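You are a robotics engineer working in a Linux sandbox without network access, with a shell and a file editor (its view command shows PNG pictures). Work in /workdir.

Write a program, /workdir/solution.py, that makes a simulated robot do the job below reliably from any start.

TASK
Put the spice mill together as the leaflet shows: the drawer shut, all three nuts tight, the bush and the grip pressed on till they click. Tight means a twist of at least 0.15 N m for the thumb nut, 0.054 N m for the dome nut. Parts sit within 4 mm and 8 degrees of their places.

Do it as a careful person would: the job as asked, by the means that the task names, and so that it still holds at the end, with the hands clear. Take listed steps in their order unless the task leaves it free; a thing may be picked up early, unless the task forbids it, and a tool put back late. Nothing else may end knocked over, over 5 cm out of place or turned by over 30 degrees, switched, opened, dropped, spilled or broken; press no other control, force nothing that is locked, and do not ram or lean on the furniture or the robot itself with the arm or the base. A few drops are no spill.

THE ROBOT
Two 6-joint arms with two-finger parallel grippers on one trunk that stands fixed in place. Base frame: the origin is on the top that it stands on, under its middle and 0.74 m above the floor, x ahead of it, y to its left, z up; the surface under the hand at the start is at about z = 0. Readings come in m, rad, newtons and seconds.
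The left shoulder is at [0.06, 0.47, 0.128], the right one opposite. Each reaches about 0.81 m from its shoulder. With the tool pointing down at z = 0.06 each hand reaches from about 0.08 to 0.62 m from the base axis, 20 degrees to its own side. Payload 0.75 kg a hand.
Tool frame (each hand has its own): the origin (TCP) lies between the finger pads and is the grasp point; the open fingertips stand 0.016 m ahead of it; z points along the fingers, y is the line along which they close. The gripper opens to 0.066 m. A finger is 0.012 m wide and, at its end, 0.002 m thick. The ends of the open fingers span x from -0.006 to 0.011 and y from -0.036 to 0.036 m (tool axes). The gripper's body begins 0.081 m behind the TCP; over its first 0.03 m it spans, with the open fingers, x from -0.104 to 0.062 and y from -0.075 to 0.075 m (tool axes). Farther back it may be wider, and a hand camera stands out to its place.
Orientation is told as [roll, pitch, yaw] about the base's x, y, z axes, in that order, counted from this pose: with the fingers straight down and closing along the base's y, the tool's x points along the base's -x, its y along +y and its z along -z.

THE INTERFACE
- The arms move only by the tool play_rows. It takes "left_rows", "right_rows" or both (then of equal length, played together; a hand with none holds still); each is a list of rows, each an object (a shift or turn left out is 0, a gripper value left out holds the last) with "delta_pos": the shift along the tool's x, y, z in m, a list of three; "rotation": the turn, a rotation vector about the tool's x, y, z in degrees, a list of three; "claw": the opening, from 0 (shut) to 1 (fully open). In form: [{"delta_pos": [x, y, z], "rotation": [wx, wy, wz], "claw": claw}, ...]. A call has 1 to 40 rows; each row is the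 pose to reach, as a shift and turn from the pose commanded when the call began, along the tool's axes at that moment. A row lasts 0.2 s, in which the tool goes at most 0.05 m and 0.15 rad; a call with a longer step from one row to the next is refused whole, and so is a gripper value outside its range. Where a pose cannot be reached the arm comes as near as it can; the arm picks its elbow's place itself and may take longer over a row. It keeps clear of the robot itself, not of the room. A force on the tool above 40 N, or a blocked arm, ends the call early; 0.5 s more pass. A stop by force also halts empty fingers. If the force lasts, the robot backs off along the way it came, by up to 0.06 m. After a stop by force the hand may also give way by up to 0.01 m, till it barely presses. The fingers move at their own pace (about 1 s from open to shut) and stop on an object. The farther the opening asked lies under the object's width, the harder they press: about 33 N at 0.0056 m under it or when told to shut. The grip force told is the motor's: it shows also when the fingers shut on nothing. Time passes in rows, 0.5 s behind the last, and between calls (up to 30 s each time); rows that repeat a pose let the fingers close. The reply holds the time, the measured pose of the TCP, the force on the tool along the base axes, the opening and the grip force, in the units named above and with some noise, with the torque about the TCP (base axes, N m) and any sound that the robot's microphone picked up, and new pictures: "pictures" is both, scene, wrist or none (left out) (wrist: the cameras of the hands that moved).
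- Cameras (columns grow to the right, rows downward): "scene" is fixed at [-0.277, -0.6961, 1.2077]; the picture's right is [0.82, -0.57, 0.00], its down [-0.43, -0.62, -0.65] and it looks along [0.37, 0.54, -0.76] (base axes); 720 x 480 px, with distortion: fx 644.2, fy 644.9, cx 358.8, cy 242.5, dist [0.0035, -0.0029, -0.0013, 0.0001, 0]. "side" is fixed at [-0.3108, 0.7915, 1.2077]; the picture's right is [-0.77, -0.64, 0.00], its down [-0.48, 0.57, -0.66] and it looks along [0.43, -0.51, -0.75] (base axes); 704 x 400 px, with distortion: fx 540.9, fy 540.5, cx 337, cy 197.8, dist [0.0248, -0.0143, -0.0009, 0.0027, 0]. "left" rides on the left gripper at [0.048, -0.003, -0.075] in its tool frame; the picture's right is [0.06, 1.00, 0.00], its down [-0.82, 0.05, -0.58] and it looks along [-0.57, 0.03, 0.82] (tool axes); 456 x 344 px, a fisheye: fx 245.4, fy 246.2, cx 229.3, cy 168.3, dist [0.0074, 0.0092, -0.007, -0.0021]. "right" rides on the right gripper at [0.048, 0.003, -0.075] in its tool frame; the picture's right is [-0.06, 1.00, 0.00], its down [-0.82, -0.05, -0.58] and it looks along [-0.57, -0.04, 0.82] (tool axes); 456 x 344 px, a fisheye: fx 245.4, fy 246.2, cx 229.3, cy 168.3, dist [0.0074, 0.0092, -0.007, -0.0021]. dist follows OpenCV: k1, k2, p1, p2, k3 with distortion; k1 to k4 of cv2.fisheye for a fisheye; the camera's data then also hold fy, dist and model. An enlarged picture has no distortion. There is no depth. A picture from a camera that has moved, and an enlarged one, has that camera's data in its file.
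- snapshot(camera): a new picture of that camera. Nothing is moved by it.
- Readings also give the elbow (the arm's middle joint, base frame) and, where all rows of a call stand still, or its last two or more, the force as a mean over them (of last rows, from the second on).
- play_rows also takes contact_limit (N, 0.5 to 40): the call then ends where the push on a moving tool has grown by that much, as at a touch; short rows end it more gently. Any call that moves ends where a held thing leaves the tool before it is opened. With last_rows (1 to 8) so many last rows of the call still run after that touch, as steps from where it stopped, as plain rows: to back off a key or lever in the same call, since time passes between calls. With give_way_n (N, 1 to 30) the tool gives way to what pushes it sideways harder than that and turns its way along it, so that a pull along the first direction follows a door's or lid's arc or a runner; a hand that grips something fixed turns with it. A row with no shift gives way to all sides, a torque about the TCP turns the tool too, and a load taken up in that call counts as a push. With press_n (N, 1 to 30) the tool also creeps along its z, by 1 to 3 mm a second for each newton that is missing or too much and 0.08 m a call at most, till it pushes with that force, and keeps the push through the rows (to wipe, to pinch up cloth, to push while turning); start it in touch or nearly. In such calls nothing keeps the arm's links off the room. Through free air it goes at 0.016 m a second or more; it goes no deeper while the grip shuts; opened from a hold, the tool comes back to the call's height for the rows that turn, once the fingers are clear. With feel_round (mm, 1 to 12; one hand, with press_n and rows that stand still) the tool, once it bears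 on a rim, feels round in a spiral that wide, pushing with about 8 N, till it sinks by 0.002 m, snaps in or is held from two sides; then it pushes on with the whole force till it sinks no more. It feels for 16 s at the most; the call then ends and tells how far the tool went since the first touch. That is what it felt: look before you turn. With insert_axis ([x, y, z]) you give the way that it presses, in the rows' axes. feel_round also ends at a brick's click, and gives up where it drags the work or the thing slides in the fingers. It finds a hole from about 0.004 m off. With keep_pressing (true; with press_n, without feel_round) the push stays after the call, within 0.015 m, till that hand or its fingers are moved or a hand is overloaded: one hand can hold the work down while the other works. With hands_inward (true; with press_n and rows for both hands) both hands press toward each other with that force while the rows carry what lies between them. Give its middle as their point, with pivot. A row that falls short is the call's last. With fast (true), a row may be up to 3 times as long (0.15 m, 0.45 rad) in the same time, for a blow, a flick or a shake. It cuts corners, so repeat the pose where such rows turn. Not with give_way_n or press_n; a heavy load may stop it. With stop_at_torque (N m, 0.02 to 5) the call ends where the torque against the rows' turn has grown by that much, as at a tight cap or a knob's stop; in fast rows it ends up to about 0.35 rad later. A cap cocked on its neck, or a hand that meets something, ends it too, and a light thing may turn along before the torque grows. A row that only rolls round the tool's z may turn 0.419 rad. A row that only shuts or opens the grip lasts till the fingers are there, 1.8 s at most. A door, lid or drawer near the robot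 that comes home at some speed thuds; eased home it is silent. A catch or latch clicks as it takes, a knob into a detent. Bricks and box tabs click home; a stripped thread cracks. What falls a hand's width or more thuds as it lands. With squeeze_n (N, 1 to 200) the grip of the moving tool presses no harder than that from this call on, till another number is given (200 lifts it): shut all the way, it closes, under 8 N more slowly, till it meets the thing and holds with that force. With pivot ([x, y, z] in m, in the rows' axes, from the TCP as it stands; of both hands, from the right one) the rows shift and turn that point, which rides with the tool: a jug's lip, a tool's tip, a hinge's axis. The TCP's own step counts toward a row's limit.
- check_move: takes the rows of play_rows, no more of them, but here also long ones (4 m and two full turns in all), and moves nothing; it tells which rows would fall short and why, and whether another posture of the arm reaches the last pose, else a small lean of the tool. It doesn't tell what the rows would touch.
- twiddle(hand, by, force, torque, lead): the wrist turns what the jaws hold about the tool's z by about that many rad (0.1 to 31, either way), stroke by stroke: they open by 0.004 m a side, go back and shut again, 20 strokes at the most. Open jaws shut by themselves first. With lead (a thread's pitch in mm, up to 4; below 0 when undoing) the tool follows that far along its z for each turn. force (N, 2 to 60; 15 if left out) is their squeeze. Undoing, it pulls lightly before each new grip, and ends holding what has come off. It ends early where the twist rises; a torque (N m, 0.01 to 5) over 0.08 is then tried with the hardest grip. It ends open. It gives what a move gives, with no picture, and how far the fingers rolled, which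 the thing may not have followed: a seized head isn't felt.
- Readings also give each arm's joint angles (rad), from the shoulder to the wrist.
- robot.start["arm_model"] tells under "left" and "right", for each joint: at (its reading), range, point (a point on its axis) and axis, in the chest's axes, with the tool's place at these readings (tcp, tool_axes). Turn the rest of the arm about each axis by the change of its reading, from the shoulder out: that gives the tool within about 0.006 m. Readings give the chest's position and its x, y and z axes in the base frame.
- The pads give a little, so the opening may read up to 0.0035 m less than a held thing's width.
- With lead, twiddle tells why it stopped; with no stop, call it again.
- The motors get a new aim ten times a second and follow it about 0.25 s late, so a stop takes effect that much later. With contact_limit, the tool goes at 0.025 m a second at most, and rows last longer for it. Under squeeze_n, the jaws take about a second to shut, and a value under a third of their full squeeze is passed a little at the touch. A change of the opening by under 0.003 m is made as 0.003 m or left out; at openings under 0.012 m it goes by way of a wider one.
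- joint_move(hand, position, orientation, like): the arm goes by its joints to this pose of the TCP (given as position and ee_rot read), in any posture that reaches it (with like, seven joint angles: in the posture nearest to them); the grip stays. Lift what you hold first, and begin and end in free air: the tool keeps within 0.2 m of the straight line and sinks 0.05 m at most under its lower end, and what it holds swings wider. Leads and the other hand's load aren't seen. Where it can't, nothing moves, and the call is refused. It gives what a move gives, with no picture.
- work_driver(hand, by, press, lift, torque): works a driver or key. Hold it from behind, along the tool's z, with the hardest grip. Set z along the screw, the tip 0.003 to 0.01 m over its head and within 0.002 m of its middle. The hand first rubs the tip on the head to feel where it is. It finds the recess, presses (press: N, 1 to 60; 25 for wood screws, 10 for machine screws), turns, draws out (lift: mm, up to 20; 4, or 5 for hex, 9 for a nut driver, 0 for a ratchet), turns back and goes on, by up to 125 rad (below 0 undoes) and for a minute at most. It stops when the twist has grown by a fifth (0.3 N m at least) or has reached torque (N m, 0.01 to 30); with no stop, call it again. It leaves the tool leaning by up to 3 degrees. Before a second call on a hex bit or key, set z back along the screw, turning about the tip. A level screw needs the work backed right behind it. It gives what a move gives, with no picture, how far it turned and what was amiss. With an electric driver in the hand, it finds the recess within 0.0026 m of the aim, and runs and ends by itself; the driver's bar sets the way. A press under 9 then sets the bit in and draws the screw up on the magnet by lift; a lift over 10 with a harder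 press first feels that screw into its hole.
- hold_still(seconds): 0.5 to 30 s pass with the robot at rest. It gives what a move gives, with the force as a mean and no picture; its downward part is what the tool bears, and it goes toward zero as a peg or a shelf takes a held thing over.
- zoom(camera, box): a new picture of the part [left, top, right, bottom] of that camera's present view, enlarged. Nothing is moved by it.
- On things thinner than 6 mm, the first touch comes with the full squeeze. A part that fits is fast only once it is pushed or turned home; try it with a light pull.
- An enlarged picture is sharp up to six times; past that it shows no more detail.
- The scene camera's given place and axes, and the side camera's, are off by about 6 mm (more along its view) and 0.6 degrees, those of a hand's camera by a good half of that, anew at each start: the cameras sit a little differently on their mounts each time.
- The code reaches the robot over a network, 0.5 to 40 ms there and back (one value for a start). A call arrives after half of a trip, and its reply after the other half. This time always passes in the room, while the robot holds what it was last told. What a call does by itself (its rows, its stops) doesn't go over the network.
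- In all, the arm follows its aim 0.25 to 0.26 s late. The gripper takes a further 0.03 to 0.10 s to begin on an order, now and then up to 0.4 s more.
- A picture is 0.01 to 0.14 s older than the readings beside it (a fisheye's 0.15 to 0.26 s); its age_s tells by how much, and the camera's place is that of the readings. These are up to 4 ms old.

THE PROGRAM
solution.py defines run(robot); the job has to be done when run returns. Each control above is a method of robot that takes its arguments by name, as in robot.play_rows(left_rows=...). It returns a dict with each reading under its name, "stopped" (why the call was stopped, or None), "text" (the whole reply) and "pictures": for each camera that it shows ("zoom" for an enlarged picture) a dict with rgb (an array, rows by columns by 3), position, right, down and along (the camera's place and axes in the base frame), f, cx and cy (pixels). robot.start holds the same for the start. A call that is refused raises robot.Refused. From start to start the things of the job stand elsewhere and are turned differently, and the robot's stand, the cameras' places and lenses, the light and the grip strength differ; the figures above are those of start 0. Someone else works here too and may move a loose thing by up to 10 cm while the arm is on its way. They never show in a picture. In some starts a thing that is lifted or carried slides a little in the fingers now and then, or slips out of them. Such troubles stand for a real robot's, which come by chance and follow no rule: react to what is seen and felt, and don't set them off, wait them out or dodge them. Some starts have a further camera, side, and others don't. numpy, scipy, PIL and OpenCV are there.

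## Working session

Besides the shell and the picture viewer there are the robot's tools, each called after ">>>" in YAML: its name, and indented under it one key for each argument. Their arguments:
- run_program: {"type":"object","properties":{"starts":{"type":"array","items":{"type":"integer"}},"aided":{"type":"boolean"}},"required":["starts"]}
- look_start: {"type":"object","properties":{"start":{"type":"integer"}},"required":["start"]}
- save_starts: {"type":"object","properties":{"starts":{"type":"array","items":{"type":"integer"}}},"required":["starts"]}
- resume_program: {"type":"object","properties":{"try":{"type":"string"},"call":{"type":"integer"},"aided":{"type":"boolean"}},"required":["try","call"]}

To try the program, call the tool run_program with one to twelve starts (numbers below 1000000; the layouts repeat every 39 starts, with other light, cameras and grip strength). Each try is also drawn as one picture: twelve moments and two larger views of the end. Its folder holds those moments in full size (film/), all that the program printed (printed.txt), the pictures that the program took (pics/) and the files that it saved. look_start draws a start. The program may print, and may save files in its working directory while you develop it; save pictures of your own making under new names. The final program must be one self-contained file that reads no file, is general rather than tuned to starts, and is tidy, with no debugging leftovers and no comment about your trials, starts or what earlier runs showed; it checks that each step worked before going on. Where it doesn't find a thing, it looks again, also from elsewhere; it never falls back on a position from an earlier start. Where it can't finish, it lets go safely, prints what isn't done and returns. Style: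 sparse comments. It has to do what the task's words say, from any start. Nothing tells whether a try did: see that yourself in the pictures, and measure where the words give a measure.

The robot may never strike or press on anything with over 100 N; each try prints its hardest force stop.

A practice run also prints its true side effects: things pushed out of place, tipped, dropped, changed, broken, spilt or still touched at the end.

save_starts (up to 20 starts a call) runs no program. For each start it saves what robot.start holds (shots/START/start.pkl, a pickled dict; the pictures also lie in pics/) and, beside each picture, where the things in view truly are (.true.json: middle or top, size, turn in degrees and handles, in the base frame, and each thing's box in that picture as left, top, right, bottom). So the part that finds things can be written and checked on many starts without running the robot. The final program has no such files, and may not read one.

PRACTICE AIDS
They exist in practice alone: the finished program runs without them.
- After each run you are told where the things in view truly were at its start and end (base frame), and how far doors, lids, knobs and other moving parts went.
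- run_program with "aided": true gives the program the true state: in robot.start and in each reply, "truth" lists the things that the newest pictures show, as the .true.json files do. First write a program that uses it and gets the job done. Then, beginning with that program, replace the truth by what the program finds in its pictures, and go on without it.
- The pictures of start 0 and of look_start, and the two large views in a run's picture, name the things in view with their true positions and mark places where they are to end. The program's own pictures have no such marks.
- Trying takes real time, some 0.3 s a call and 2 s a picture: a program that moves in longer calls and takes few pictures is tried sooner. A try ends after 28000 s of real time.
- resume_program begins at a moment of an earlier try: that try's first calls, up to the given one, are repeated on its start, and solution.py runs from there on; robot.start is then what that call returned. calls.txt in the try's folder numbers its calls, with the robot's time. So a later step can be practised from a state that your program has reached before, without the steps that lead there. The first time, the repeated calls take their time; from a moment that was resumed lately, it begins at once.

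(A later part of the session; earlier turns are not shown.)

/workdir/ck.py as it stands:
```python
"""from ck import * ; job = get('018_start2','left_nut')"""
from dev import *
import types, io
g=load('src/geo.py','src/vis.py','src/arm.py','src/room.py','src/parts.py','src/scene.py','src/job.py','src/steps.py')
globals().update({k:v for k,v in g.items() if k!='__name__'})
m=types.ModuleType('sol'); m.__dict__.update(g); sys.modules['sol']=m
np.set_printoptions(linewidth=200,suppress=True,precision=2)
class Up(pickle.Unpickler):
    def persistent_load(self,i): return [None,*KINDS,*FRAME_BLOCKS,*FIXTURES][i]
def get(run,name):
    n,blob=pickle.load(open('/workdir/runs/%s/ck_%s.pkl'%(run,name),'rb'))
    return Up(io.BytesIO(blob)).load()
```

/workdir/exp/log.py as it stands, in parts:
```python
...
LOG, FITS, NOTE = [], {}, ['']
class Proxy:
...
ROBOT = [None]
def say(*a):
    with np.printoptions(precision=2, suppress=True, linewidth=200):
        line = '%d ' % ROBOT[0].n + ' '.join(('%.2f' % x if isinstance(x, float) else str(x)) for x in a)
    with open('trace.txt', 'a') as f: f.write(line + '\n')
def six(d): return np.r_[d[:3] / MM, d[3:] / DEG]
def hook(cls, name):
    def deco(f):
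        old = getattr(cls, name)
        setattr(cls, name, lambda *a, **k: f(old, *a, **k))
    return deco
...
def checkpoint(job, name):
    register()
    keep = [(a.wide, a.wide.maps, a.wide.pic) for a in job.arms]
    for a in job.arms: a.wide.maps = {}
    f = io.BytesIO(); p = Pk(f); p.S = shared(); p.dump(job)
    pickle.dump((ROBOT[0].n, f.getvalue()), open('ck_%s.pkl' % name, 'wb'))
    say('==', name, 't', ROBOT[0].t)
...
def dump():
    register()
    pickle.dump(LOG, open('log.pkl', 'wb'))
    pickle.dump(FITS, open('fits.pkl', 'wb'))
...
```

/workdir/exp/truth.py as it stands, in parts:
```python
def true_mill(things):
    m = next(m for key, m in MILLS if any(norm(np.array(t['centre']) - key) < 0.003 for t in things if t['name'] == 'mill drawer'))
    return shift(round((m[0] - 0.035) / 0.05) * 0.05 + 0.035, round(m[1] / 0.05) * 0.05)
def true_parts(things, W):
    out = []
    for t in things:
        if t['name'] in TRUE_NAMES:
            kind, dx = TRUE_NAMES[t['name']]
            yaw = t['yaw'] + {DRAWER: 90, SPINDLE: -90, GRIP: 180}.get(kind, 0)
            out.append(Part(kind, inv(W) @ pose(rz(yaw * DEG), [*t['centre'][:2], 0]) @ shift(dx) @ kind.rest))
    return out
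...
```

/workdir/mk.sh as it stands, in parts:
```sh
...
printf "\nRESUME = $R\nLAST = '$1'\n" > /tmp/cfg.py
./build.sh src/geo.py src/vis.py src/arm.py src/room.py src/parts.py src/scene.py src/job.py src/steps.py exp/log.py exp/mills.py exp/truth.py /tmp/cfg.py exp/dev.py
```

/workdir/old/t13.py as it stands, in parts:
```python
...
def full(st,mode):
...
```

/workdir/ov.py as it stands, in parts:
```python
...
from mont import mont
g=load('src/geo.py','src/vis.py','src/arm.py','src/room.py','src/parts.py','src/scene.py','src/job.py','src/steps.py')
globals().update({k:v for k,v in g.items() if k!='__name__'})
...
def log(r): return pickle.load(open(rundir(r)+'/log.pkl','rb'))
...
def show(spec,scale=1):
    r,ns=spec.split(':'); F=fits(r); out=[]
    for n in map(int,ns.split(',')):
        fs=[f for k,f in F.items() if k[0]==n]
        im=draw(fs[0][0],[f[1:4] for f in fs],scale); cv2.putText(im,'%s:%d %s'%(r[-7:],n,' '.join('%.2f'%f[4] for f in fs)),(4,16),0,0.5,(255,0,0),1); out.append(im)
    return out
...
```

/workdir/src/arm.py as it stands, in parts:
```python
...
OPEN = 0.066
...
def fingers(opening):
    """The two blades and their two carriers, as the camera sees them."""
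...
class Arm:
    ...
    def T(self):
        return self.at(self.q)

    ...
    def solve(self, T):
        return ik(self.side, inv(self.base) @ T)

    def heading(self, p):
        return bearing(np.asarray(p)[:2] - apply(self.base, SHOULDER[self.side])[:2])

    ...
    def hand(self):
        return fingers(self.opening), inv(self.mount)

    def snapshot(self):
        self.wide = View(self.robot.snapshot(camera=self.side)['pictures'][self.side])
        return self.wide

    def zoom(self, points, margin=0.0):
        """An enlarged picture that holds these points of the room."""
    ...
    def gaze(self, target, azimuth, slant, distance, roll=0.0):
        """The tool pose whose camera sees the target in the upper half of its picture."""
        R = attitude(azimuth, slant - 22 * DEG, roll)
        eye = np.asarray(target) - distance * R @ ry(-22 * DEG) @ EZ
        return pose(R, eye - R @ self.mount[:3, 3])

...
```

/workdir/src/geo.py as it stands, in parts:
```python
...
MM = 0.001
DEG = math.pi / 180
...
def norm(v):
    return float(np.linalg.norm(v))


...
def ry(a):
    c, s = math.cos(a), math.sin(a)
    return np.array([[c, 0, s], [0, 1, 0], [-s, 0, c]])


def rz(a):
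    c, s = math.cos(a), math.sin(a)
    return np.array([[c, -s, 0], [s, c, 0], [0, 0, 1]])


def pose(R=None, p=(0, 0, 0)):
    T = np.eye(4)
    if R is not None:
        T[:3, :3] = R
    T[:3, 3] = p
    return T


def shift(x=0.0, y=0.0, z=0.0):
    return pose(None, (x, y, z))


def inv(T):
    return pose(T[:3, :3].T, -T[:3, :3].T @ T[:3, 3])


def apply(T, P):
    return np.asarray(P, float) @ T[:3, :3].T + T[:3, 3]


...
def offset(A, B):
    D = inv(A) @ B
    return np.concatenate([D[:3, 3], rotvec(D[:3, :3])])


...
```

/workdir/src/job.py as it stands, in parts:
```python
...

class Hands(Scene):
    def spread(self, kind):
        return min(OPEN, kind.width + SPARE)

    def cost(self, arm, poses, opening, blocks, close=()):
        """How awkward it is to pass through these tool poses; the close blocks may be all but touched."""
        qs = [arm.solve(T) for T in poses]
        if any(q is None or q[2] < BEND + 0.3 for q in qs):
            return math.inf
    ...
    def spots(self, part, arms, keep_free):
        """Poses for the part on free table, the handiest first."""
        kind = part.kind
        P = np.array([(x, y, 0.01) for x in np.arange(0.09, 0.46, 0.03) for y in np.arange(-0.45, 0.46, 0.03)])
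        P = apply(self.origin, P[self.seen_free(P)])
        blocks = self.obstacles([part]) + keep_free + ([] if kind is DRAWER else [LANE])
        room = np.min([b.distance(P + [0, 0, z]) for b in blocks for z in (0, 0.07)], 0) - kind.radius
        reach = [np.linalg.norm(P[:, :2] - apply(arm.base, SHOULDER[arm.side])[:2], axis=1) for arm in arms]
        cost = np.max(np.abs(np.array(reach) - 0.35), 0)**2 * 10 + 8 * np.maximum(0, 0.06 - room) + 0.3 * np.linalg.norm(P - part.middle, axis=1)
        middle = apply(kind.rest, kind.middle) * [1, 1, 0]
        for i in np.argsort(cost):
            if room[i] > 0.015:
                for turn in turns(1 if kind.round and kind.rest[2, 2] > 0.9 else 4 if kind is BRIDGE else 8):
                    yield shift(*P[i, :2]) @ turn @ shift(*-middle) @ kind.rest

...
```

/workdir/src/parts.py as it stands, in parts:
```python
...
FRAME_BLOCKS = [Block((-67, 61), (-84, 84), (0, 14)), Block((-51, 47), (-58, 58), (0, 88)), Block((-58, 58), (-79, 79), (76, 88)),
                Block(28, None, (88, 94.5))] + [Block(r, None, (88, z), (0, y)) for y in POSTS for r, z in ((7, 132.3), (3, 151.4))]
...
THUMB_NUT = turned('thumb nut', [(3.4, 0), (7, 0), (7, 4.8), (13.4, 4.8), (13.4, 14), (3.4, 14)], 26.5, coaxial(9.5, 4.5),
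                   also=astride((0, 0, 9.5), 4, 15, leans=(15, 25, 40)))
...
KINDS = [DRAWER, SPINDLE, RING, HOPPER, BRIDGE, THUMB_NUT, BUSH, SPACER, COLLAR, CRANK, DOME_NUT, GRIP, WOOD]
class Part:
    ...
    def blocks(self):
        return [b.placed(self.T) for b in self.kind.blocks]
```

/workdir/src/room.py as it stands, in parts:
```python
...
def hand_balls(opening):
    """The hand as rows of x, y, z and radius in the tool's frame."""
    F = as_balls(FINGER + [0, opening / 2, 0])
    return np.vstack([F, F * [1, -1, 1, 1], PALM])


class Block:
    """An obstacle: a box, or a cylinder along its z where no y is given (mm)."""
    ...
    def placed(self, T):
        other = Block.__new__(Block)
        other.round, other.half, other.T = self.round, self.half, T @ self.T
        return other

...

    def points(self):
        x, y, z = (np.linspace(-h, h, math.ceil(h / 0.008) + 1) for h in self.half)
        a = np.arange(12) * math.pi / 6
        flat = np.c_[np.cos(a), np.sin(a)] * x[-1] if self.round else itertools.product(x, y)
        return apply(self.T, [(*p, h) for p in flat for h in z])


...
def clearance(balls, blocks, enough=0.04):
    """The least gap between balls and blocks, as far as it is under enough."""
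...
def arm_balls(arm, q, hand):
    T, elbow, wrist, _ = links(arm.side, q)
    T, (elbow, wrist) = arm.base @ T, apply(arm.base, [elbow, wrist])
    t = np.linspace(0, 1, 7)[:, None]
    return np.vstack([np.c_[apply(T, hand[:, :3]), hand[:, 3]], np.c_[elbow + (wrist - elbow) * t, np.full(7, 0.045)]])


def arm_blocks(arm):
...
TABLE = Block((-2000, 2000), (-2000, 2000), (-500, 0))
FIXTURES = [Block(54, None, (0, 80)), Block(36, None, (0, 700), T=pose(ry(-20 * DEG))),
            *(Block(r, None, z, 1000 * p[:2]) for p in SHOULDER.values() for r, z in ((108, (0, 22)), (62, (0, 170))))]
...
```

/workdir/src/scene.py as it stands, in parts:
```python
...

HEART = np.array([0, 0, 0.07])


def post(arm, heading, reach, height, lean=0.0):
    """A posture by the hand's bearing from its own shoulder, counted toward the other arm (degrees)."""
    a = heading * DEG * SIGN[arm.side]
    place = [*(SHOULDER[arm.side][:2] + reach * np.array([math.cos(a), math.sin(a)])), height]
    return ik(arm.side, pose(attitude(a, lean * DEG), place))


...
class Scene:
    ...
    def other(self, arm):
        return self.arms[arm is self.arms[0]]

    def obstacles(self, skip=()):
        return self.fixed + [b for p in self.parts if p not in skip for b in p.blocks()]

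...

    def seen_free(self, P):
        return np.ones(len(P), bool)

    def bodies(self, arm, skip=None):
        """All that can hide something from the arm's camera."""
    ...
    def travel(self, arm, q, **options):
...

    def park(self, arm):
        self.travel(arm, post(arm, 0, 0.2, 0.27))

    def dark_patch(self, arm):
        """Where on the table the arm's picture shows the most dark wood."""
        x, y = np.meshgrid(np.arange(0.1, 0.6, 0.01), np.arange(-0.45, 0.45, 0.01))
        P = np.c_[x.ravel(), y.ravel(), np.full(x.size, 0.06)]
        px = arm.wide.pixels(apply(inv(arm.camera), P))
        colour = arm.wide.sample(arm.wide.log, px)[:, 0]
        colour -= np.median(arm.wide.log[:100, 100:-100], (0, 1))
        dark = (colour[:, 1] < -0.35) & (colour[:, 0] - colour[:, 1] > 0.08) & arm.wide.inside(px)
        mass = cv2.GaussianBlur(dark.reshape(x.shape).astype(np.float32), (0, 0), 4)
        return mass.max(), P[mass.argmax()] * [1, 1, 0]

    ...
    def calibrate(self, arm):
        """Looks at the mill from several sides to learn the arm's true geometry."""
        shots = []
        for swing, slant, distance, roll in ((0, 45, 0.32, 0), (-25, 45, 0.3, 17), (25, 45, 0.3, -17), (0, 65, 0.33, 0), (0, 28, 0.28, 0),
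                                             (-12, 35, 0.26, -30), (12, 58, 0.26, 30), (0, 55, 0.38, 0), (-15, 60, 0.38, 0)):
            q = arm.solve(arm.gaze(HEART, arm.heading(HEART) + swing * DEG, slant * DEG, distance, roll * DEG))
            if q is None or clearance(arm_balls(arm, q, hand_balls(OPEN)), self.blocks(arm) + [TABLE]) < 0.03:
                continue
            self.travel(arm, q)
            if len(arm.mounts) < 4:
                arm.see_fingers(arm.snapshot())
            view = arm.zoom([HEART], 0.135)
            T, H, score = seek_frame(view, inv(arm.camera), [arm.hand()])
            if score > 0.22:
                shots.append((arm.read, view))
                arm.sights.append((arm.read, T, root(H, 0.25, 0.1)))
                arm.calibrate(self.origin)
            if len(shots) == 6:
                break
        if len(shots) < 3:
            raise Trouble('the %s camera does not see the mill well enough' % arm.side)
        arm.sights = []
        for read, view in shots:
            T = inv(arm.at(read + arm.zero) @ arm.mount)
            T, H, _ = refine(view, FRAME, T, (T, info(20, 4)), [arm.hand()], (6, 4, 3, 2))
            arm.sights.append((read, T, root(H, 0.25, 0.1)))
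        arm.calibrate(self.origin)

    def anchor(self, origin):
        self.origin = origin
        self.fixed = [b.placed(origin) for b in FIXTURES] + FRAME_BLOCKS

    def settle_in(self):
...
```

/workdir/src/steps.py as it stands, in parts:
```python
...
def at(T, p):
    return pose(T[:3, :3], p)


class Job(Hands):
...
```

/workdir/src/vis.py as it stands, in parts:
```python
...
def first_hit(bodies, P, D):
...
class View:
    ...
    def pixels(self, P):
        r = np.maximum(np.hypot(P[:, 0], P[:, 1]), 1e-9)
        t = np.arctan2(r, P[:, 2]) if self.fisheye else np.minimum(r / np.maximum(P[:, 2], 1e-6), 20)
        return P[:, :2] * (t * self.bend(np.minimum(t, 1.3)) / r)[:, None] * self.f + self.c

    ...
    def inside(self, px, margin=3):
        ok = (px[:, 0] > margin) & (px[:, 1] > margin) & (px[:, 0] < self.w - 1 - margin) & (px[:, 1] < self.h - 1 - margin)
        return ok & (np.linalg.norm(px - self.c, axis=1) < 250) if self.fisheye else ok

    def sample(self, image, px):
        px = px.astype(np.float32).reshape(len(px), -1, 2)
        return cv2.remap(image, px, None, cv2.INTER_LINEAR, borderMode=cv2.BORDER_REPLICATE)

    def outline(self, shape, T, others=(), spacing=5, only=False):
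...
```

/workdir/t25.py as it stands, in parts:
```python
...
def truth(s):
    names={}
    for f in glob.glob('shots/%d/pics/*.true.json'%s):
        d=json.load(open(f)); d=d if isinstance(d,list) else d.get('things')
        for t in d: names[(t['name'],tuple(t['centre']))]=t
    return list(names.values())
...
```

View /workdir/v/a.png

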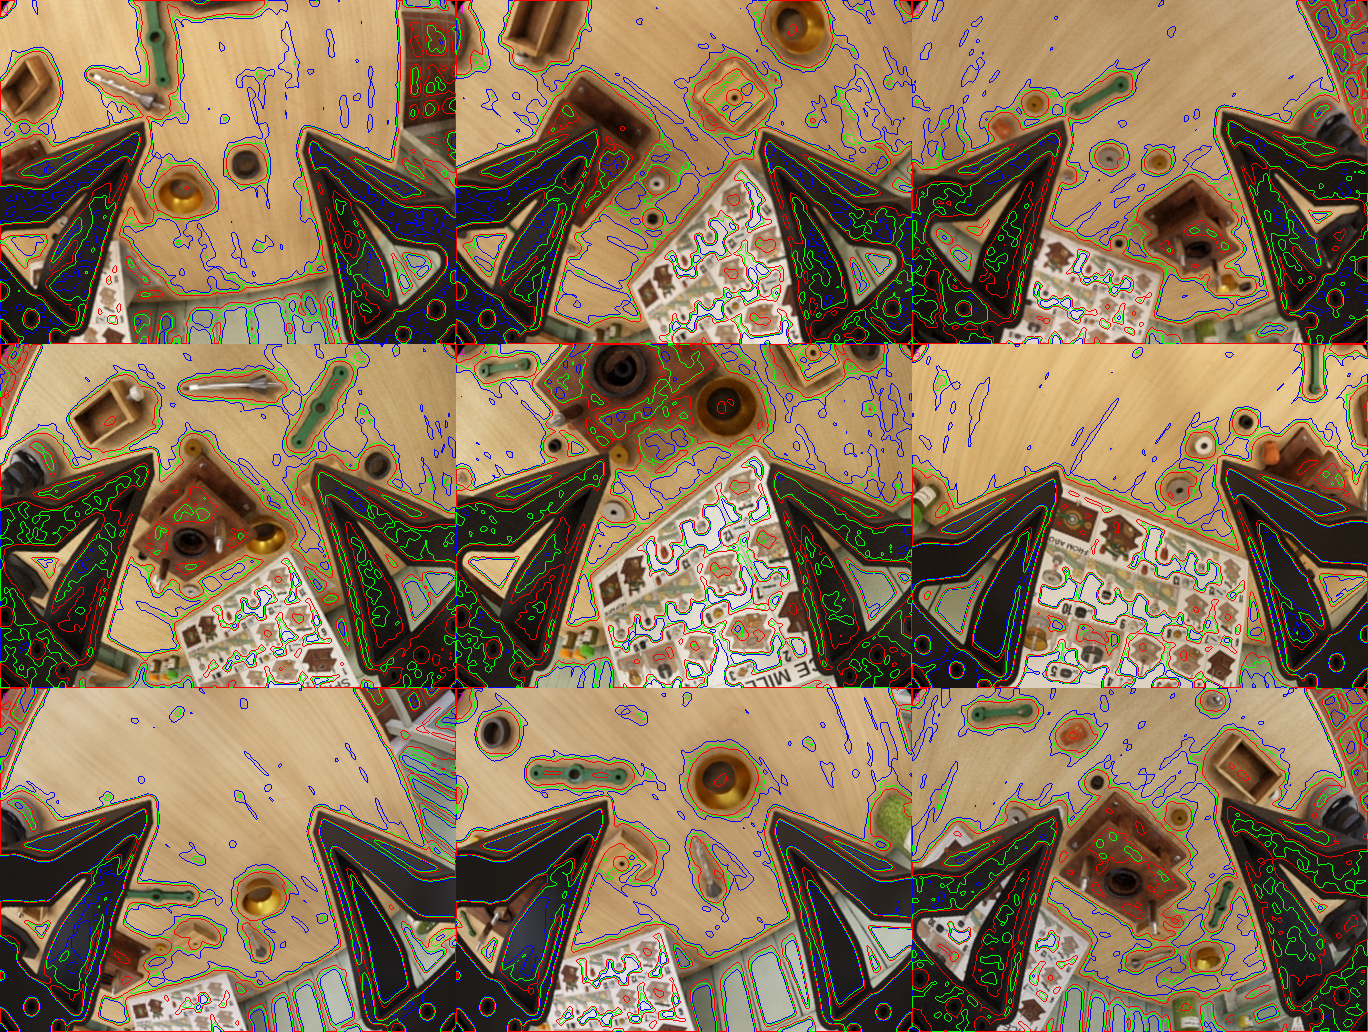

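```bash
cd /workdir && python3 - <<'E'
p='src/room.py'; s=open(p).read()
s=s.replace('''    def points(self):
        x, y, z =''','''    def hides(self, eye, P, margin):
        """Which of the points lie behind the block, seen from the eye."""
        near, far = 0, 1
        for R in (self.T[:3, :3] @ rz(a * DEG) for a in ((0, 30, 60) if self.round else (0,))):
            t = (np.multiply.outer([[-1], [1]], self.half + margin) - (eye - self.T[:3, 3]) @ R) / ((P - eye) @ R + 1e-12)
            near, far = np.maximum(near, t.min(0).max(1)), np.minimum(far, t.max(0).min(1))
        return near < far

    def points(self):
        x, y, z =''')
open(p,'w').write(s)
p='src/scene.py'; s=open(p).read()
s=s.replace('''    def seen_free(self, P):
        return np.ones(len(P), bool)

''','')
open(p,'w').write(s)
p='src/job.py'; s=open(p).read()
s=s.replace("class Hands(Scene):","class Hands(Finder):")
s=s.replace('''        P = np.array([(x, y, 0.01) for x in np.arange(0.09, 0.46, 0.03) for y in np.arange(-0.45, 0.46, 0.03)])
        P = apply(self.origin, P[self.seen_free(P)])
''','''        P = self.cells[HANDY & (self.clean | (self.odd == 0))]
''')
open(p,'w').write(s)
E
cat > src/find.py <<'E'


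# ---------------------------------------------------------------- finding things

GRID = np.mgrid[-2:49, -46:47].reshape(2, -1).T
CELLS = np.c_[GRID * 0.015, np.full(len(GRID), 0.008)]
HANDY = (GRID % 2 == 0).all(1) & (np.abs(CELLS[:, 0] - 0.27) < 0.19) & (np.abs(CELLS[:, 1]) < 0.46)
FAR = 0.62
LEAFLET = Block((-3, 120), (-212, 212), (0, 300), T=pose(ry(26 * DEG)))
MILL_HULL = [Block((-67, 61), (-84, 84), (0, 14)), Block((-58, 58), (-79, 79), (0, 90))]


def edge_energy(view):
    mix = np.array([[0.45, 0.45, 0.45], [1.8, -1.8, 0], [0.9, 0.9, -1.8]], np.float32)
    im = cv2.GaussianBlur(view.log @ mix.T, (0, 0), 0.7)
    return np.sqrt(sum((cv2.Sobel(im, -1, *d, scale=0.125)**2).sum(2) for d in ((1, 0), (0, 1))))


def unhidden(eye, P, ok, blocks, margin):
    ok = ok.copy()
    for block in blocks:
        ok[ok] = ~block.hides(eye, P[ok], margin)
    return ok


class Finder(Scene):
    """Keeps a map of the table's cells: which were seen clean, and how often one showed something unknown."""

    def in_sight(self, arm, camera, P):
        """Which points a camera on the open hand would show."""
        local = apply(inv(camera), P)
        ok = arm.wide.inside(arm.wide.pixels(local), 4)
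        rays = local[ok] / np.linalg.norm(local[ok], axis=1)[:, None]
        ok[ok] = np.isinf(first_hit([(fingers(OPEN), inv(arm.mount))], 0 * rays, rays))
        return unhidden(camera[:3, 3], P, ok, self.fixed + [b for p in self.parts if p.fitted for b in p.blocks()], 0.004)

    def find_leaflet(self):
        """The leaflet stands behind the mill; its white margin tells where."""
        poses = np.mgrid[0.15:0.31:0.005, -0.18:0.18:0.01, -0.3:0.3:0.02].reshape(3, -1)
        rim = [(y, 0, 0, 1) for y in np.linspace(-200, 200, 17)] + [(s * 210, z, -s, 0) for s in (1, -1) for z in range(15, 130, 20)]
        rim = np.array(rim) * MM
        score = 0
        for arm in self.arms:
            target = np.array([0.22, 0.0, 0.0])
            gazes = (arm.solve(arm.gaze(target, arm.heading(target), slant * DEG, d)) for slant, d in ((45, 0.5), (50, 0.55), (55, 0.6)))
            q = next((q for q in gazes if q is not None and self.free(arm, q)), None)
            if q is None:
                continue
            self.travel(arm, q)
            view = arm.snapshot()
            white = view.log[..., 2] - view.log[..., 0] + 0.3 * view.log[..., 1]
            white = np.clip(white - np.median(white[:100, 100:-100]), 0, 0.4)
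            sides = []
            for inset in (4, -4):
                y, s = (rim[:, :2] + inset * rim[:, 2:]).T
                x, (px, py, yaw) = s * math.sin(27 * DEG), poses[:, :, None]
                P = np.stack(np.broadcast_arrays(px + x * np.cos(yaw) - y * np.sin(yaw), py + x * np.sin(yaw) + y * np.cos(yaw),
                                                 s * math.cos(27 * DEG)), 2)
                sides.append(view.sample(white, view.pixels(apply(inv(arm.camera), P.reshape(-1, 3))).reshape(len(P), -1, 2)))
            score = score + (sides[0] - sides[1]).mean(1)
            self.park(arm)
        x, y, yaw = poses[:, np.argmax(score)]
        say('  leaflet', np.max(score), x, y, yaw / DEG)
        if np.max(score) > 0.06:
            self.fixed[-1] = LEAFLET.placed(pose(rz(yaw), (x, y, 0)))

    def missing(self):
        return [k for k in KINDS if sum(p.kind is k for p in self.parts) < (2 if k is THUMB_NUT else 1)]

    def look(self, arm):
        """Takes a wide picture and a close one of each unknown thing in it."""
        view, camera = arm.snapshot(), arm.camera
        eye, shape = camera[:3, 3], (view.h, view.w)
        rays = view.rays(np.indices(shape)[::-1].reshape(2, -1).T) @ camera[:3, :3].T
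        P = eye + rays * ((0.008 - eye[2]) / np.minimum(rays[:, 2], -0.1))[:, None]
        own = apply(inv(self.origin), P)
        usable = (rays[:, 2] < -0.57) & np.all((own[:, :2] > CELLS[0, :2] - 0.02) & (own[:, :2] < CELLS[-1, :2] + 0.02), 1)
        usable[usable] = self.in_sight(arm, camera, P[usable])
        usable = unhidden(eye, P, usable, arm_blocks(self.other(arm)) + arm_blocks(arm)[:1], 0.005)
        usable = cv2.erode(usable.reshape(shape).astype(np.uint8), np.ones((9, 9))).ravel() > 0
        free = unhidden(eye, P, usable, [b for p in self.parts if not p.fitted for b in p.blocks()], 0.008)
        energy, tried = edge_energy(view), own[:, 0] > FAR
        for _ in range(14):
            heat = cv2.GaussianBlur(energy * free.reshape(shape), (0, 0), 2.5)
            labels = cv2.connectedComponents((heat > 0.036).astype(np.uint8))[1].ravel()
            peak = (heat.ravel() * ~tried).argmax()
            if heat.flat[peak] < 0.045 or not self.missing():
                break
            blob = (labels == labels[peak]) & (np.linalg.norm(P - P[peak], axis=1) < 0.16)
            part = self.identify(arm, P[blob])
            if part:
                self.parts.append(part)
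                free = unhidden(eye, P, free, part.blocks(), 0.008)
            else:
                tried |= blob
        px = view.pixels(apply(inv(camera), self.cells))
        shown = view.sample(cv2.erode(usable.reshape(shape).astype(np.uint8), np.ones((7, 7))), px)[:, 0] * view.inside(px, 8) > 0
        busy = view.sample(cv2.dilate(heat, np.ones((7, 7))), px)[:, 0] > 0.045
        self.clean |= shown & ~busy
        self.odd += shown & busy

    def search(self, where, enough):
        """Looks at these cells, from one place after another, until there is enough."""
        self.clean[where], self.odd[where] = False, 0
        posts = [(arm, post(arm, heading, reach, 0.28, lean)) for arm in self.arms for heading in range(-60, 121, 15)
                 for reach in (0.16, 0.26, 0.36, 0.46) for lean in (0, 20)]
        posts = [(arm, q) for arm, q in posts if q is not None and self.free(arm, q)]
        shown = []
        for arm, q in posts:
            camera = arm.at(q) @ arm.mount
            near = where & (np.linalg.norm(self.cells - camera[:3, 3], axis=1) < 1.45 * camera[2, 3])
            near[near] = self.in_sight(arm, camera, self.cells[near])
            shown.append(cv2.erode(near.reshape(-1, 93).astype(np.uint8) | ~where.reshape(-1, 93), np.ones((3, 3))).ravel() * near)
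        worth, last = np.where(CELLS[:, 0] > FAR, 0.2, 1.0), None
        while not enough():
            gains = np.array(shown) @ (worth * ~self.clean * (self.odd < 3)) * [1 if arm is last else 0.6 for arm, _ in posts]
            best = gains.argmax()
            if gains[best] < 3:
                break
            last, q = posts.pop(best)
            worth[shown.pop(best) > 0] *= 0.5
            self.park(self.other(last))
            self.travel(last, q, claw=OPEN)
            self.look(last)
            say('  look', last.side, gains[best], [k.name for k in self.missing()])

    def survey(self):
        self.cells = apply(self.origin, CELLS)
        self.clean, self.odd = np.zeros(len(CELLS), bool), np.zeros(len(CELLS), int)
        self.find_leaflet()
        self.search(np.ones(len(CELLS), bool), lambda: False)
E
python3 - <<'E'
p='/workdir/src/scene.py'; s=open(p).read()
s=s.replace('''    def park(self, arm):
        self.travel(arm, post(arm, 0, 0.2, 0.27))
''','''    def free(self, arm, q):
        return clearance(arm_balls(arm, q, hand_balls(OPEN)), self.obstacles() + [TABLE]) > 0.03

    def park(self, arm):
        q = post(arm, 0, 0.2, 0.27)
        if np.abs(arm.q - q).max() > 0.1:
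            self.travel(arm, q)
''')
s=s.replace("if q is None or clearance(arm_balls(arm, q, hand_balls(OPEN)), self.blocks(arm) + [TABLE]) < 0.03:","if q is None or not self.free(arm, q):")
s=s.replace("self.fixed = [b.placed(origin) for b in FIXTURES] + FRAME_BLOCKS","self.fixed = [b.placed(origin) for b in FIXTURES] + FRAME_BLOCKS + [BACK]")
s=s.replace("HEART = np.array([0, 0, 0.07])\n","HEART = np.array([0, 0, 0.07])\nBACK = Block((0, 200), (-350, 350), (0, 300), T=shift(0.14) @ pose(ry(26 * DEG)))\n")
open(p,'w').write(s)
for p in ('/workdir/mk.sh',):
    s=open(p).read().replace("src/scene.py src/job.py","src/scene.py src/find.py src/job.py"); open(p,'w').write(s)
for p in ('/workdir/ck.py','/workdir/ov.py'):
    s=open(p).read().replace("'src/scene.py','src/job.py'","'src/scene.py','src/find.py','src/job.py'"); open(p,'w').write(s)
E
cat > exp/e11.py <<'E'

def identify(self, arm, P):
    view = arm.zoom(P, 0.025)
    things = true_parts(self.things, self.W)
    LOG.append(dict(tag='blob', pic=view.pic, camera=arm.camera, hand=arm.hand(), P=P[::5], known=[(p.kind.name, p.T) for p in self.parts], wide=arm.wide.pic['n'], truth=[(p.kind.name, p.T) for p in things]))
    best = None
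    for p in things:
        if any(norm(p.T[:3, 3] - q.T[:3, 3]) < 0.001 for q in self.parts): continue
        X = apply(p.T, p.kind.points)
        d = np.linalg.norm(X[:, None, :2] - P[None, ::5, :2], axis=2).min(1)
        seen = self.in_sight(arm, arm.camera, X).mean()
        if d.min() < 0.008 and seen > 0.75 and view.inside(view.pixels(apply(inv(arm.camera), X))).mean() > 0.75 and (best is None or p.kind.radius > best.kind.radius): best = p
    return best
Finder.identify = identify
@hook(Arm, 'snapshot')
def _(old, self):
    v = old(self); LOG.append(dict(tag='wide', pic=v.pic, camera=self.camera, side=self.side, hand=self.hand(), note=NOTE[0])); return v
def run(robot):
    ROBOT[0] = robot = Proxy(robot)
    try:
        job = Job(robot)
        job.things = THINGS(robot.start['truth']); job.W = true_mill(job.things)
        job.settle_in()
        say('mill err', six(offset(job.W, inv(job.origin))), [(a.zero / DEG, a.misfits) for a in job.arms])
        say([(np.array(t['centre'][:2]) - job.W[:2, 3] - 0.0965 * rz((t['yaw'] + 90) * DEG)[:2, 0], t['yaw'] + 90) for t in job.things if t['name'] == 'leaflet'])
        checkpoint(job, 'survey'); NOTE[0] = 'survey'
        job.survey()
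        checkpoint(job, 'end')
    except Exception:
        say(traceback.format_exc()[-900:])
    dump()
E
python3 - <<'E'
import sys; sys.argv=['x']
import os; os.chdir('/workdir')
from t25 import *
A=[[{k:t[k] for k in ('name','centre','yaw')} for t in truth(s)] for s in range(39)]
open('exp/things.py','w').write('\nALL = %r\ndef THINGS(some):\n    return max(ALL, key=lambda L: sum(any(t["name"] == u["name"] and norm(np.array(t["centre"]) - u["centre"]) < 0.003 for u in L) for t in some))\n'%A)
E
cat > mk2.sh <<'E'
#!/bin/bash
cd /workdir
./build.sh src/geo.py src/vis.py src/arm.py src/room.py src/parts.py src/scene.py src/find.py src/job.py src/steps.py exp/log.py exp/mills.py exp/truth.py exp/things.py $1
E
chmod +x mk2.sh; ./mk2.sh exp/e11.py
```

```text
(no output)
```

>>> run_program:
  starts: [6,34]
  aided: true

```text
start 6: the program ran to its end; ended at 59 s after 43 calls; force stops 0; side effects: none; picture: runs/027_start6/film.png
truly, at the start (base frame, m): mill drawer middle [0.172, 0.019, 0.021], turned 135.0 degrees; grinding spindle middle [0.303, 0.516, 0.016], turned -54.0 degrees; grinding ring middle [0.426, 0.396, 0.01], turned -21.0 degrees; brass hopper middle [0.121, 0.226, 0.018], turned -175.0 degrees; mill bridge middle [0.263, 0.486, 0.006], turned -55.0 degrees; spacer middle [0.107, -0.089, 0.006], turned 23.0 degrees; notched collar middle [0.471, -0.01, 0.005], turned -162.0 degrees; mill crank middle [0.206, -0.277, 0.012], turned 177.0 degrees; thumb nut middle [0.456, -0.107, 0.007], turned 0.0 degrees; thumb nut middle [0.182, -0.101, 0.007], turned 30.0 degrees; nylon bush middle [0.158, -0.193, 0.009], turned 3.0 degrees; dome nut middle [0.259, -0.127, 0.01], turned -26.0 degrees; crank grip middle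 [0.265, -0.178, 0.013], turned -164.0 degrees; spindle block middle [0.445, 0.2, 0.011], turned -90.0 degrees; leaflet middle [0.667, 0.103, 0.133], turned -102.0 degrees
truly, at the end (base frame, m): mill drawer middle [0.172, 0.019, 0.021], turned 135.0 degrees; grinding spindle middle [0.303, 0.516, 0.016], turned -54.0 degrees; grinding ring middle [0.426, 0.396, 0.01], turned -21.0 degrees; brass hopper middle [0.121, 0.226, 0.018], turned -175.0 degrees; mill bridge middle [0.263, 0.486, 0.006], turned -55.0 degrees; spacer middle [0.107, -0.089, 0.006], turned 23.0 degrees; notched collar middle [0.471, -0.01, 0.005], turned -162.0 degrees; mill crank middle [0.206, -0.277, 0.012], turned 177.0 degrees; thumb nut middle [0.456, -0.107, 0.007], turned 0.0 degrees; thumb nut middle [0.182, -0.101, 0.007], turned 30.0 degrees; nylon bush middle [0.158, -0.193, 0.009], turned 3.0 degrees; dome nut middle [0.259, -0.127, 0.01], turned -26.0 degrees; crank grip middle [0.265, -0.178, 0.013], turned -164.0 degrees; spindle block middle [0.445, 0.2, 0.011], turned -90.0 degrees; leaflet middle [0.667, 0.103, 0.133], turned -102.0 degrees

start 34: the program ran to its end; ended at 62 s after 43 calls; force stops 0; side effects: none; picture: runs/027_start34/film.png
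truly, at the start (base frame, m): mill drawer middle [0.298, 0.129, 0.021], turned -110.0 degrees; grinding spindle middle [0.243, 0.304, 0.01], turned -3.0 degrees; grinding ring middle [0.235, -0.096, 0.01], turned 19.0 degrees; brass hopper middle [0.464, -0.043, 0.018], turned -23.0 degrees; mill bridge middle [0.142, 0.26, 0.006], turned -81.0 degrees; spacer middle [0.487, -0.272, 0.006], turned -131.0 degrees; notched collar middle [0.147, -0.044, 0.005], turned -168.0 degrees; mill crank middle [0.318, -0.445, 0.012], turned 147.0 degrees; thumb nut middle [0.201, -0.191, 0.007], turned 119.0 degrees; thumb nut middle [0.24, -0.247, 0.007], turned 68.0 degrees; nylon bush middle [0.222, 0.044, 0.009], turned -20.0 degrees; dome nut middle [0.505, -0.375, 0.01], turned -79.0 degrees; crank grip middle [0.214, -0.31, 0.013], turned 103.0 degrees; split peas jar middle [0.715, 0.55, 0.09], turned -85.0 degrees; leaflet middle [0.661, -0.114, 0.133], turned -83.0 degrees
truly, at the end (base frame, m): mill drawer middle [0.298, 0.129, 0.021], turned -110.0 degrees; grinding spindle middle [0.243, 0.304, 0.01], turned -3.0 degrees; grinding ring middle [0.235, -0.096, 0.01], turned 19.0 degrees; brass hopper middle [0.464, -0.043, 0.018], turned -23.0 degrees; mill bridge middle [0.142, 0.26, 0.006], turned -81.0 degrees; spacer middle [0.487, -0.272, 0.006], turned -131.0 degrees; notched collar middle [0.147, -0.044, 0.005], turned -168.0 degrees; mill crank middle [0.318, -0.445, 0.012], turned 147.0 degrees; thumb nut middle [0.201, -0.191, 0.007], turned 119.0 degrees; thumb nut middle [0.24, -0.247, 0.007], turned 68.0 degrees; nylon bush middle [0.222, 0.044, 0.009], turned -20.0 degrees; dome nut middle [0.505, -0.375, 0.01], turned -79.0 degrees; crank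 grip middle [0.214, -0.31, 0.013], turned 103.0 degrees; spindle block middle [0.445, 0.1, 0.011], turned -90.0 degrees; leaflet middle [0.661, -0.114, 0.133], turned -83.0 degrees
```

```bash
cd /workdir; cut -c1-400 runs/027_start6/trace.txt; tail -8 runs/027_start34/trace.txt | cut -c1-300
```

```text
41 mill err [-1.35  3.36  0.    0.    0.    0.75] [(array([ 0.  ,  0.05,  0.04, -0.63,  2.42, -0.28]), array([1.37, 0.88, 1.39, 1.2 , 0.87, 2.43])), (array([ 0.  ,  0.03, -0.25, -2.2 , -1.14, -1.88]), array([0.87, 1.19, 0.9 , 1.13, 1.51, 2.1 ]))]
41 [(array([0.24, 0.12]), -12.0)]
41 == survey t 56.80
43 t recent call last):
  File "solution.py", line 1895, in run
    job.survey()
    ~~~~~~~~~~^^
  File "solution.py", line 1234, in survey
    self.find_leaflet()
    ~~~~~~~~~~~~~~~~~^^
  File "solution.py", line 1163, in find_leaflet
    sides.append(view.sample(white, view.pixels(apply(inv(arm.camera), P.reshape(-1, 3))).reshape(len(P), -1, 2)))
                 ~~~~~~~~~~~^^^^^^^^^^^^^^^^^^^^^^^^^^^^^^^^^^^^^^^^^^^^^^^^^^^^^^^^^^^^^^^^^^^^^^^^^^^^^^^^^^^^^
  File "solution.py", line 263, in sample
    return cv2.remap(image, px, None, cv2.INTER_LINEAR, borderMode=cv2.BORDER_REPLICATE)
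           ~~~~~~~~~^^^^^^^^^^^^^^^^^^^^^^^^^^^^^^^^^^^^^^^^^^^^^^^^^^^^^^^^^^^^^^^^^^^^
cv2.error: OpenCV(4.12.0) /io/opencv/modules/imgproc/src/imgwarp.cpp:1713: error: (-215:Assertion failed) dst.cols < SHRT_MAX && dst.rows < SHRT_MAX && src.cols < SHRT_MAX && src.rows < SHRT_MAX in function 'remap'


    sides.append(view.sample(white, view.pixels(apply(inv(arm.camera), P.reshape(-1, 3))).reshape(len(P), -1, 2)))
                 ~~~~~~~~~~~^^^^^^^^^^^^^^^^^^^^^^^^^^^^^^^^^^^^^^^^^^^^^^^^^^^^^^^^^^^^^^^^^^^^^^^^^^^^^^^^^^^^^
  File "solution.py", line 263, in sample
    return cv2.remap(image, px, None, cv2.INTER_LINEAR, borderMode=cv2.BORDER_REPLICATE)
           ~~~~~~~~~^^^^^^^^^^^^^^^^^^^^^^^^^^^^^^^^^^^^^^^^^^^^^^^^^^^^^^^^^^^^^^^^^^^^
cv2.error: OpenCV(4.12.0) /io/opencv/modules/imgproc/src/imgwarp.cpp:1713: error: (-215:Assertion failed) dst.cols < SHRT_MAX && dst.rows < SHRT_MAX && src.cols < SHRT_MAX && src.rows < SHRT_MAX in function 'remap'
```

```bash
cd /workdir && python3 - <<'E'
p='src/vis.py'; s=open(p).read()
s=s.replace('''        px = px.astype(np.float32).reshape(len(px), -1, 2)
        return cv2.remap(image, px, None, cv2.INTER_LINEAR, borderMode=cv2.BORDER_REPLICATE)
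''','''        n = px.size // 2
        sheet = np.resize(px.astype(np.float32), (n // 256 + 1, 256, 2))
        values = cv2.remap(image, sheet, None, cv2.INTER_LINEAR, borderMode=cv2.BORDER_REPLICATE)
        return values.reshape(-1, *image.shape[2:])[:n].reshape(px.shape[:-1] + image.shape[2:])
''')
open(p,'w').write(s)
p='src/scene.py'; s=open(p).read()
s=s.replace("colour = arm.wide.sample(arm.wide.log, px)[:, 0]","colour = arm.wide.sample(arm.wide.log, px)")
open(p,'w').write(s)
p='src/find.py'; s=open(p).read()
s=s.replace("np.ones((7, 7))), px)[:, 0]","np.ones((7, 7))), px)")
open(p,'w').write(s)
E
cat > t32.py <<'E'
"""dry run of the survey with a still picture"""
from ov import *
import ck
job=ck.get('027_start6','survey'); G=ck.g
L=[l for l in log('027_start6') if l['tag']=='wide']; l=L[-1]
G['say']=print
def travel(self,arm,q,**k): arm.read=q-arm.zero
G['Scene'].travel=travel
def snap(self): self.wide=G['View'](l['pic']); return self.wide
G['Arm'].snapshot=snap
G['Finder'].identify=lambda s,a,P: None
t=time.time(); job.survey(); print(time.time()-t, job.clean.mean())
E
OMP_NUM_THREADS=1 python3 t32.py 2>&1 | cut -c1-90 | tail -32
```

```text
  leaflet 0.27555192 0.245 0.13 -12.605071492878109
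  look left 459.59999999999997 ['drawer', 'spindle', 'ring', 'hopper', 'bridge', 'thumb nu
  look left 451.5 ['drawer', 'spindle', 'ring', 'hopper', 'bridge', 'thumb nut', 'bush', '
  look right 449.4 ['drawer', 'spindle', 'ring', 'hopper', 'bridge', 'thumb nut', 'bush', 
  look right 454.5 ['drawer', 'spindle', 'ring', 'hopper', 'bridge', 'thumb nut', 'bush', 
  look right 280.0 ['drawer', 'spindle', 'ring', 'hopper', 'bridge', 'thumb nut', 'bush', 
  look right 234.5 ['drawer', 'spindle', 'ring', 'hopper', 'bridge', 'thumb nut', 'bush', 
  look right 177.5 ['drawer', 'spindle', 'ring', 'hopper', 'bridge', 'thumb nut', 'bush', 
  look left 171.81 ['drawer', 'spindle', 'ring', 'hopper', 'bridge', 'thumb nut', 'bush', 
  look left 208.25 ['drawer', 'spindle', 'ring', 'hopper', 'bridge', 'thumb nut', 'bush', 
  look left 146.0 ['drawer', 'spindle', 'ring', 'hopper', 'bridge', 'thumb nut', 'bush', '
  look left 90.125 ['drawer', 'spindle', 'ring', 'hopper', 'bridge', 'thumb nut', 'bush', 
  look right 72.14999999999999 ['drawer', 'spindle', 'ring', 'hopper', 'bridge', 'thumb nu
  look right 53.150000000000006 ['drawer', 'spindle', 'ring', 'hopper', 'bridge', 'thumb n
  look right 53.0 ['drawer', 'spindle', 'ring', 'hopper', 'bridge', 'thumb nut', 'bush', '
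  look left 39.36000000000001 ['drawer', 'spindle', 'ring', 'hopper', 'bridge', 'thumb nut
  look left 40.0 ['drawer', 'spindle', 'ring', 'hopper', 'bridge', 'thumb nut', 'bush', 's
  look right 21.075 ['drawer', 'spindle', 'ring', 'hopper', 'bridge', 'thumb nut', 'bush',
  look right 21.050000000000004 ['drawer', 'spindle', 'ring', 'hopper', 'bridge', 'thumb n
  look right 15.5 ['drawer', 'spindle', 'ring', 'hopper', 'bridge', 'thumb nut', 'bush', '
  look right 12.4 ['drawer', 'spindle', 'ring', 'hopper', 'bridge', 'thumb nut', 'bush', '
  look left 11.025 ['drawer', 'spindle', 'ring', 'hopper', 'bridge', 'thumb nut', 'bush', 
  look left 18.0 ['drawer', 'spindle', 'ring', 'hopper', 'bridge', 'thumb nut', 'bush', 's
  look left 16.500000000000007 ['drawer', 'spindle', 'ring', 'hopper', 'bridge', 'thumb nu
  look left 5.0 ['drawer', 'spindle', 'ring', 'hopper', 'bridge', 'thumb nut', 'bush', 'sp
  look left 4.25 ['drawer', 'spindle', 'ring', 'hopper', 'bridge', 'thumb nut', 'bush', 's
  look right 3.0 ['drawer', 'spindle', 'ring', 'hopper', 'bridge', 'thumb nut', 'bush', 's
  look right 4.8500000000000005 ['drawer', 'spindle', 'ring', 'hopper', 'bridge', 'thumb n
  look right 3.1875 ['drawer', 'spindle', 'ring', 'hopper', 'bridge', 'thumb nut', 'bush',
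20.27674889564514 0.6297701876449504
```

```bash
cd /workdir && python3 - <<'E'
p='src/find.py'; s=open(p).read()
s=s.replace('''    def search(self, where, enough):
        """Looks at these cells, from one place after another, until there is enough."""''','''    def search(self, where, least=math.inf):
        """Looks at these cells from one place after another while a part is missing or the least number of new cells can be seen."""''')
s=s.replace("        while not enough():\n","        while posts:\n").replace("if gains[best] < 3:","if gains[best] < (2 if self.missing() else least):")
s=s.replace("self.search(np.ones(len(CELLS), bool), lambda: False)","self.search(np.ones(len(CELLS), bool), 50)")
s=s.replace("np.where(CELLS[:, 0] > FAR, 0.2, 1.0)","np.where(CELLS[:, 0] > FAR, 0.5, 1.0)")
s=s.replace("say('  look', last.side, gains[best], [k.name for k in self.missing()])","say('  look', last.side, float(gains[best]), [k.name[:3] for k in self.missing()])")
open(p,'w').write(s)
p='src/job.py'; s=open(p).read()
s=s.replace("HANDY & (self.clean | (self.odd == 0))","HANDY & self.clean")
open(p,'w').write(s)
p='exp/e11.py'; s=open(p).read()
s=s.replace("    things = true_parts(self.things, self.W)\n","""    self.things += [t for t in ROBOT[0].truth if t['name'] == 'spindle block' and not any(u['name'] == t['name'] for u in self.things)]
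    things = true_parts(self.things, self.W)
""")
open(p,'w').write(s)
E
./mk2.sh exp/e11.py
```

```text
(no output)
```

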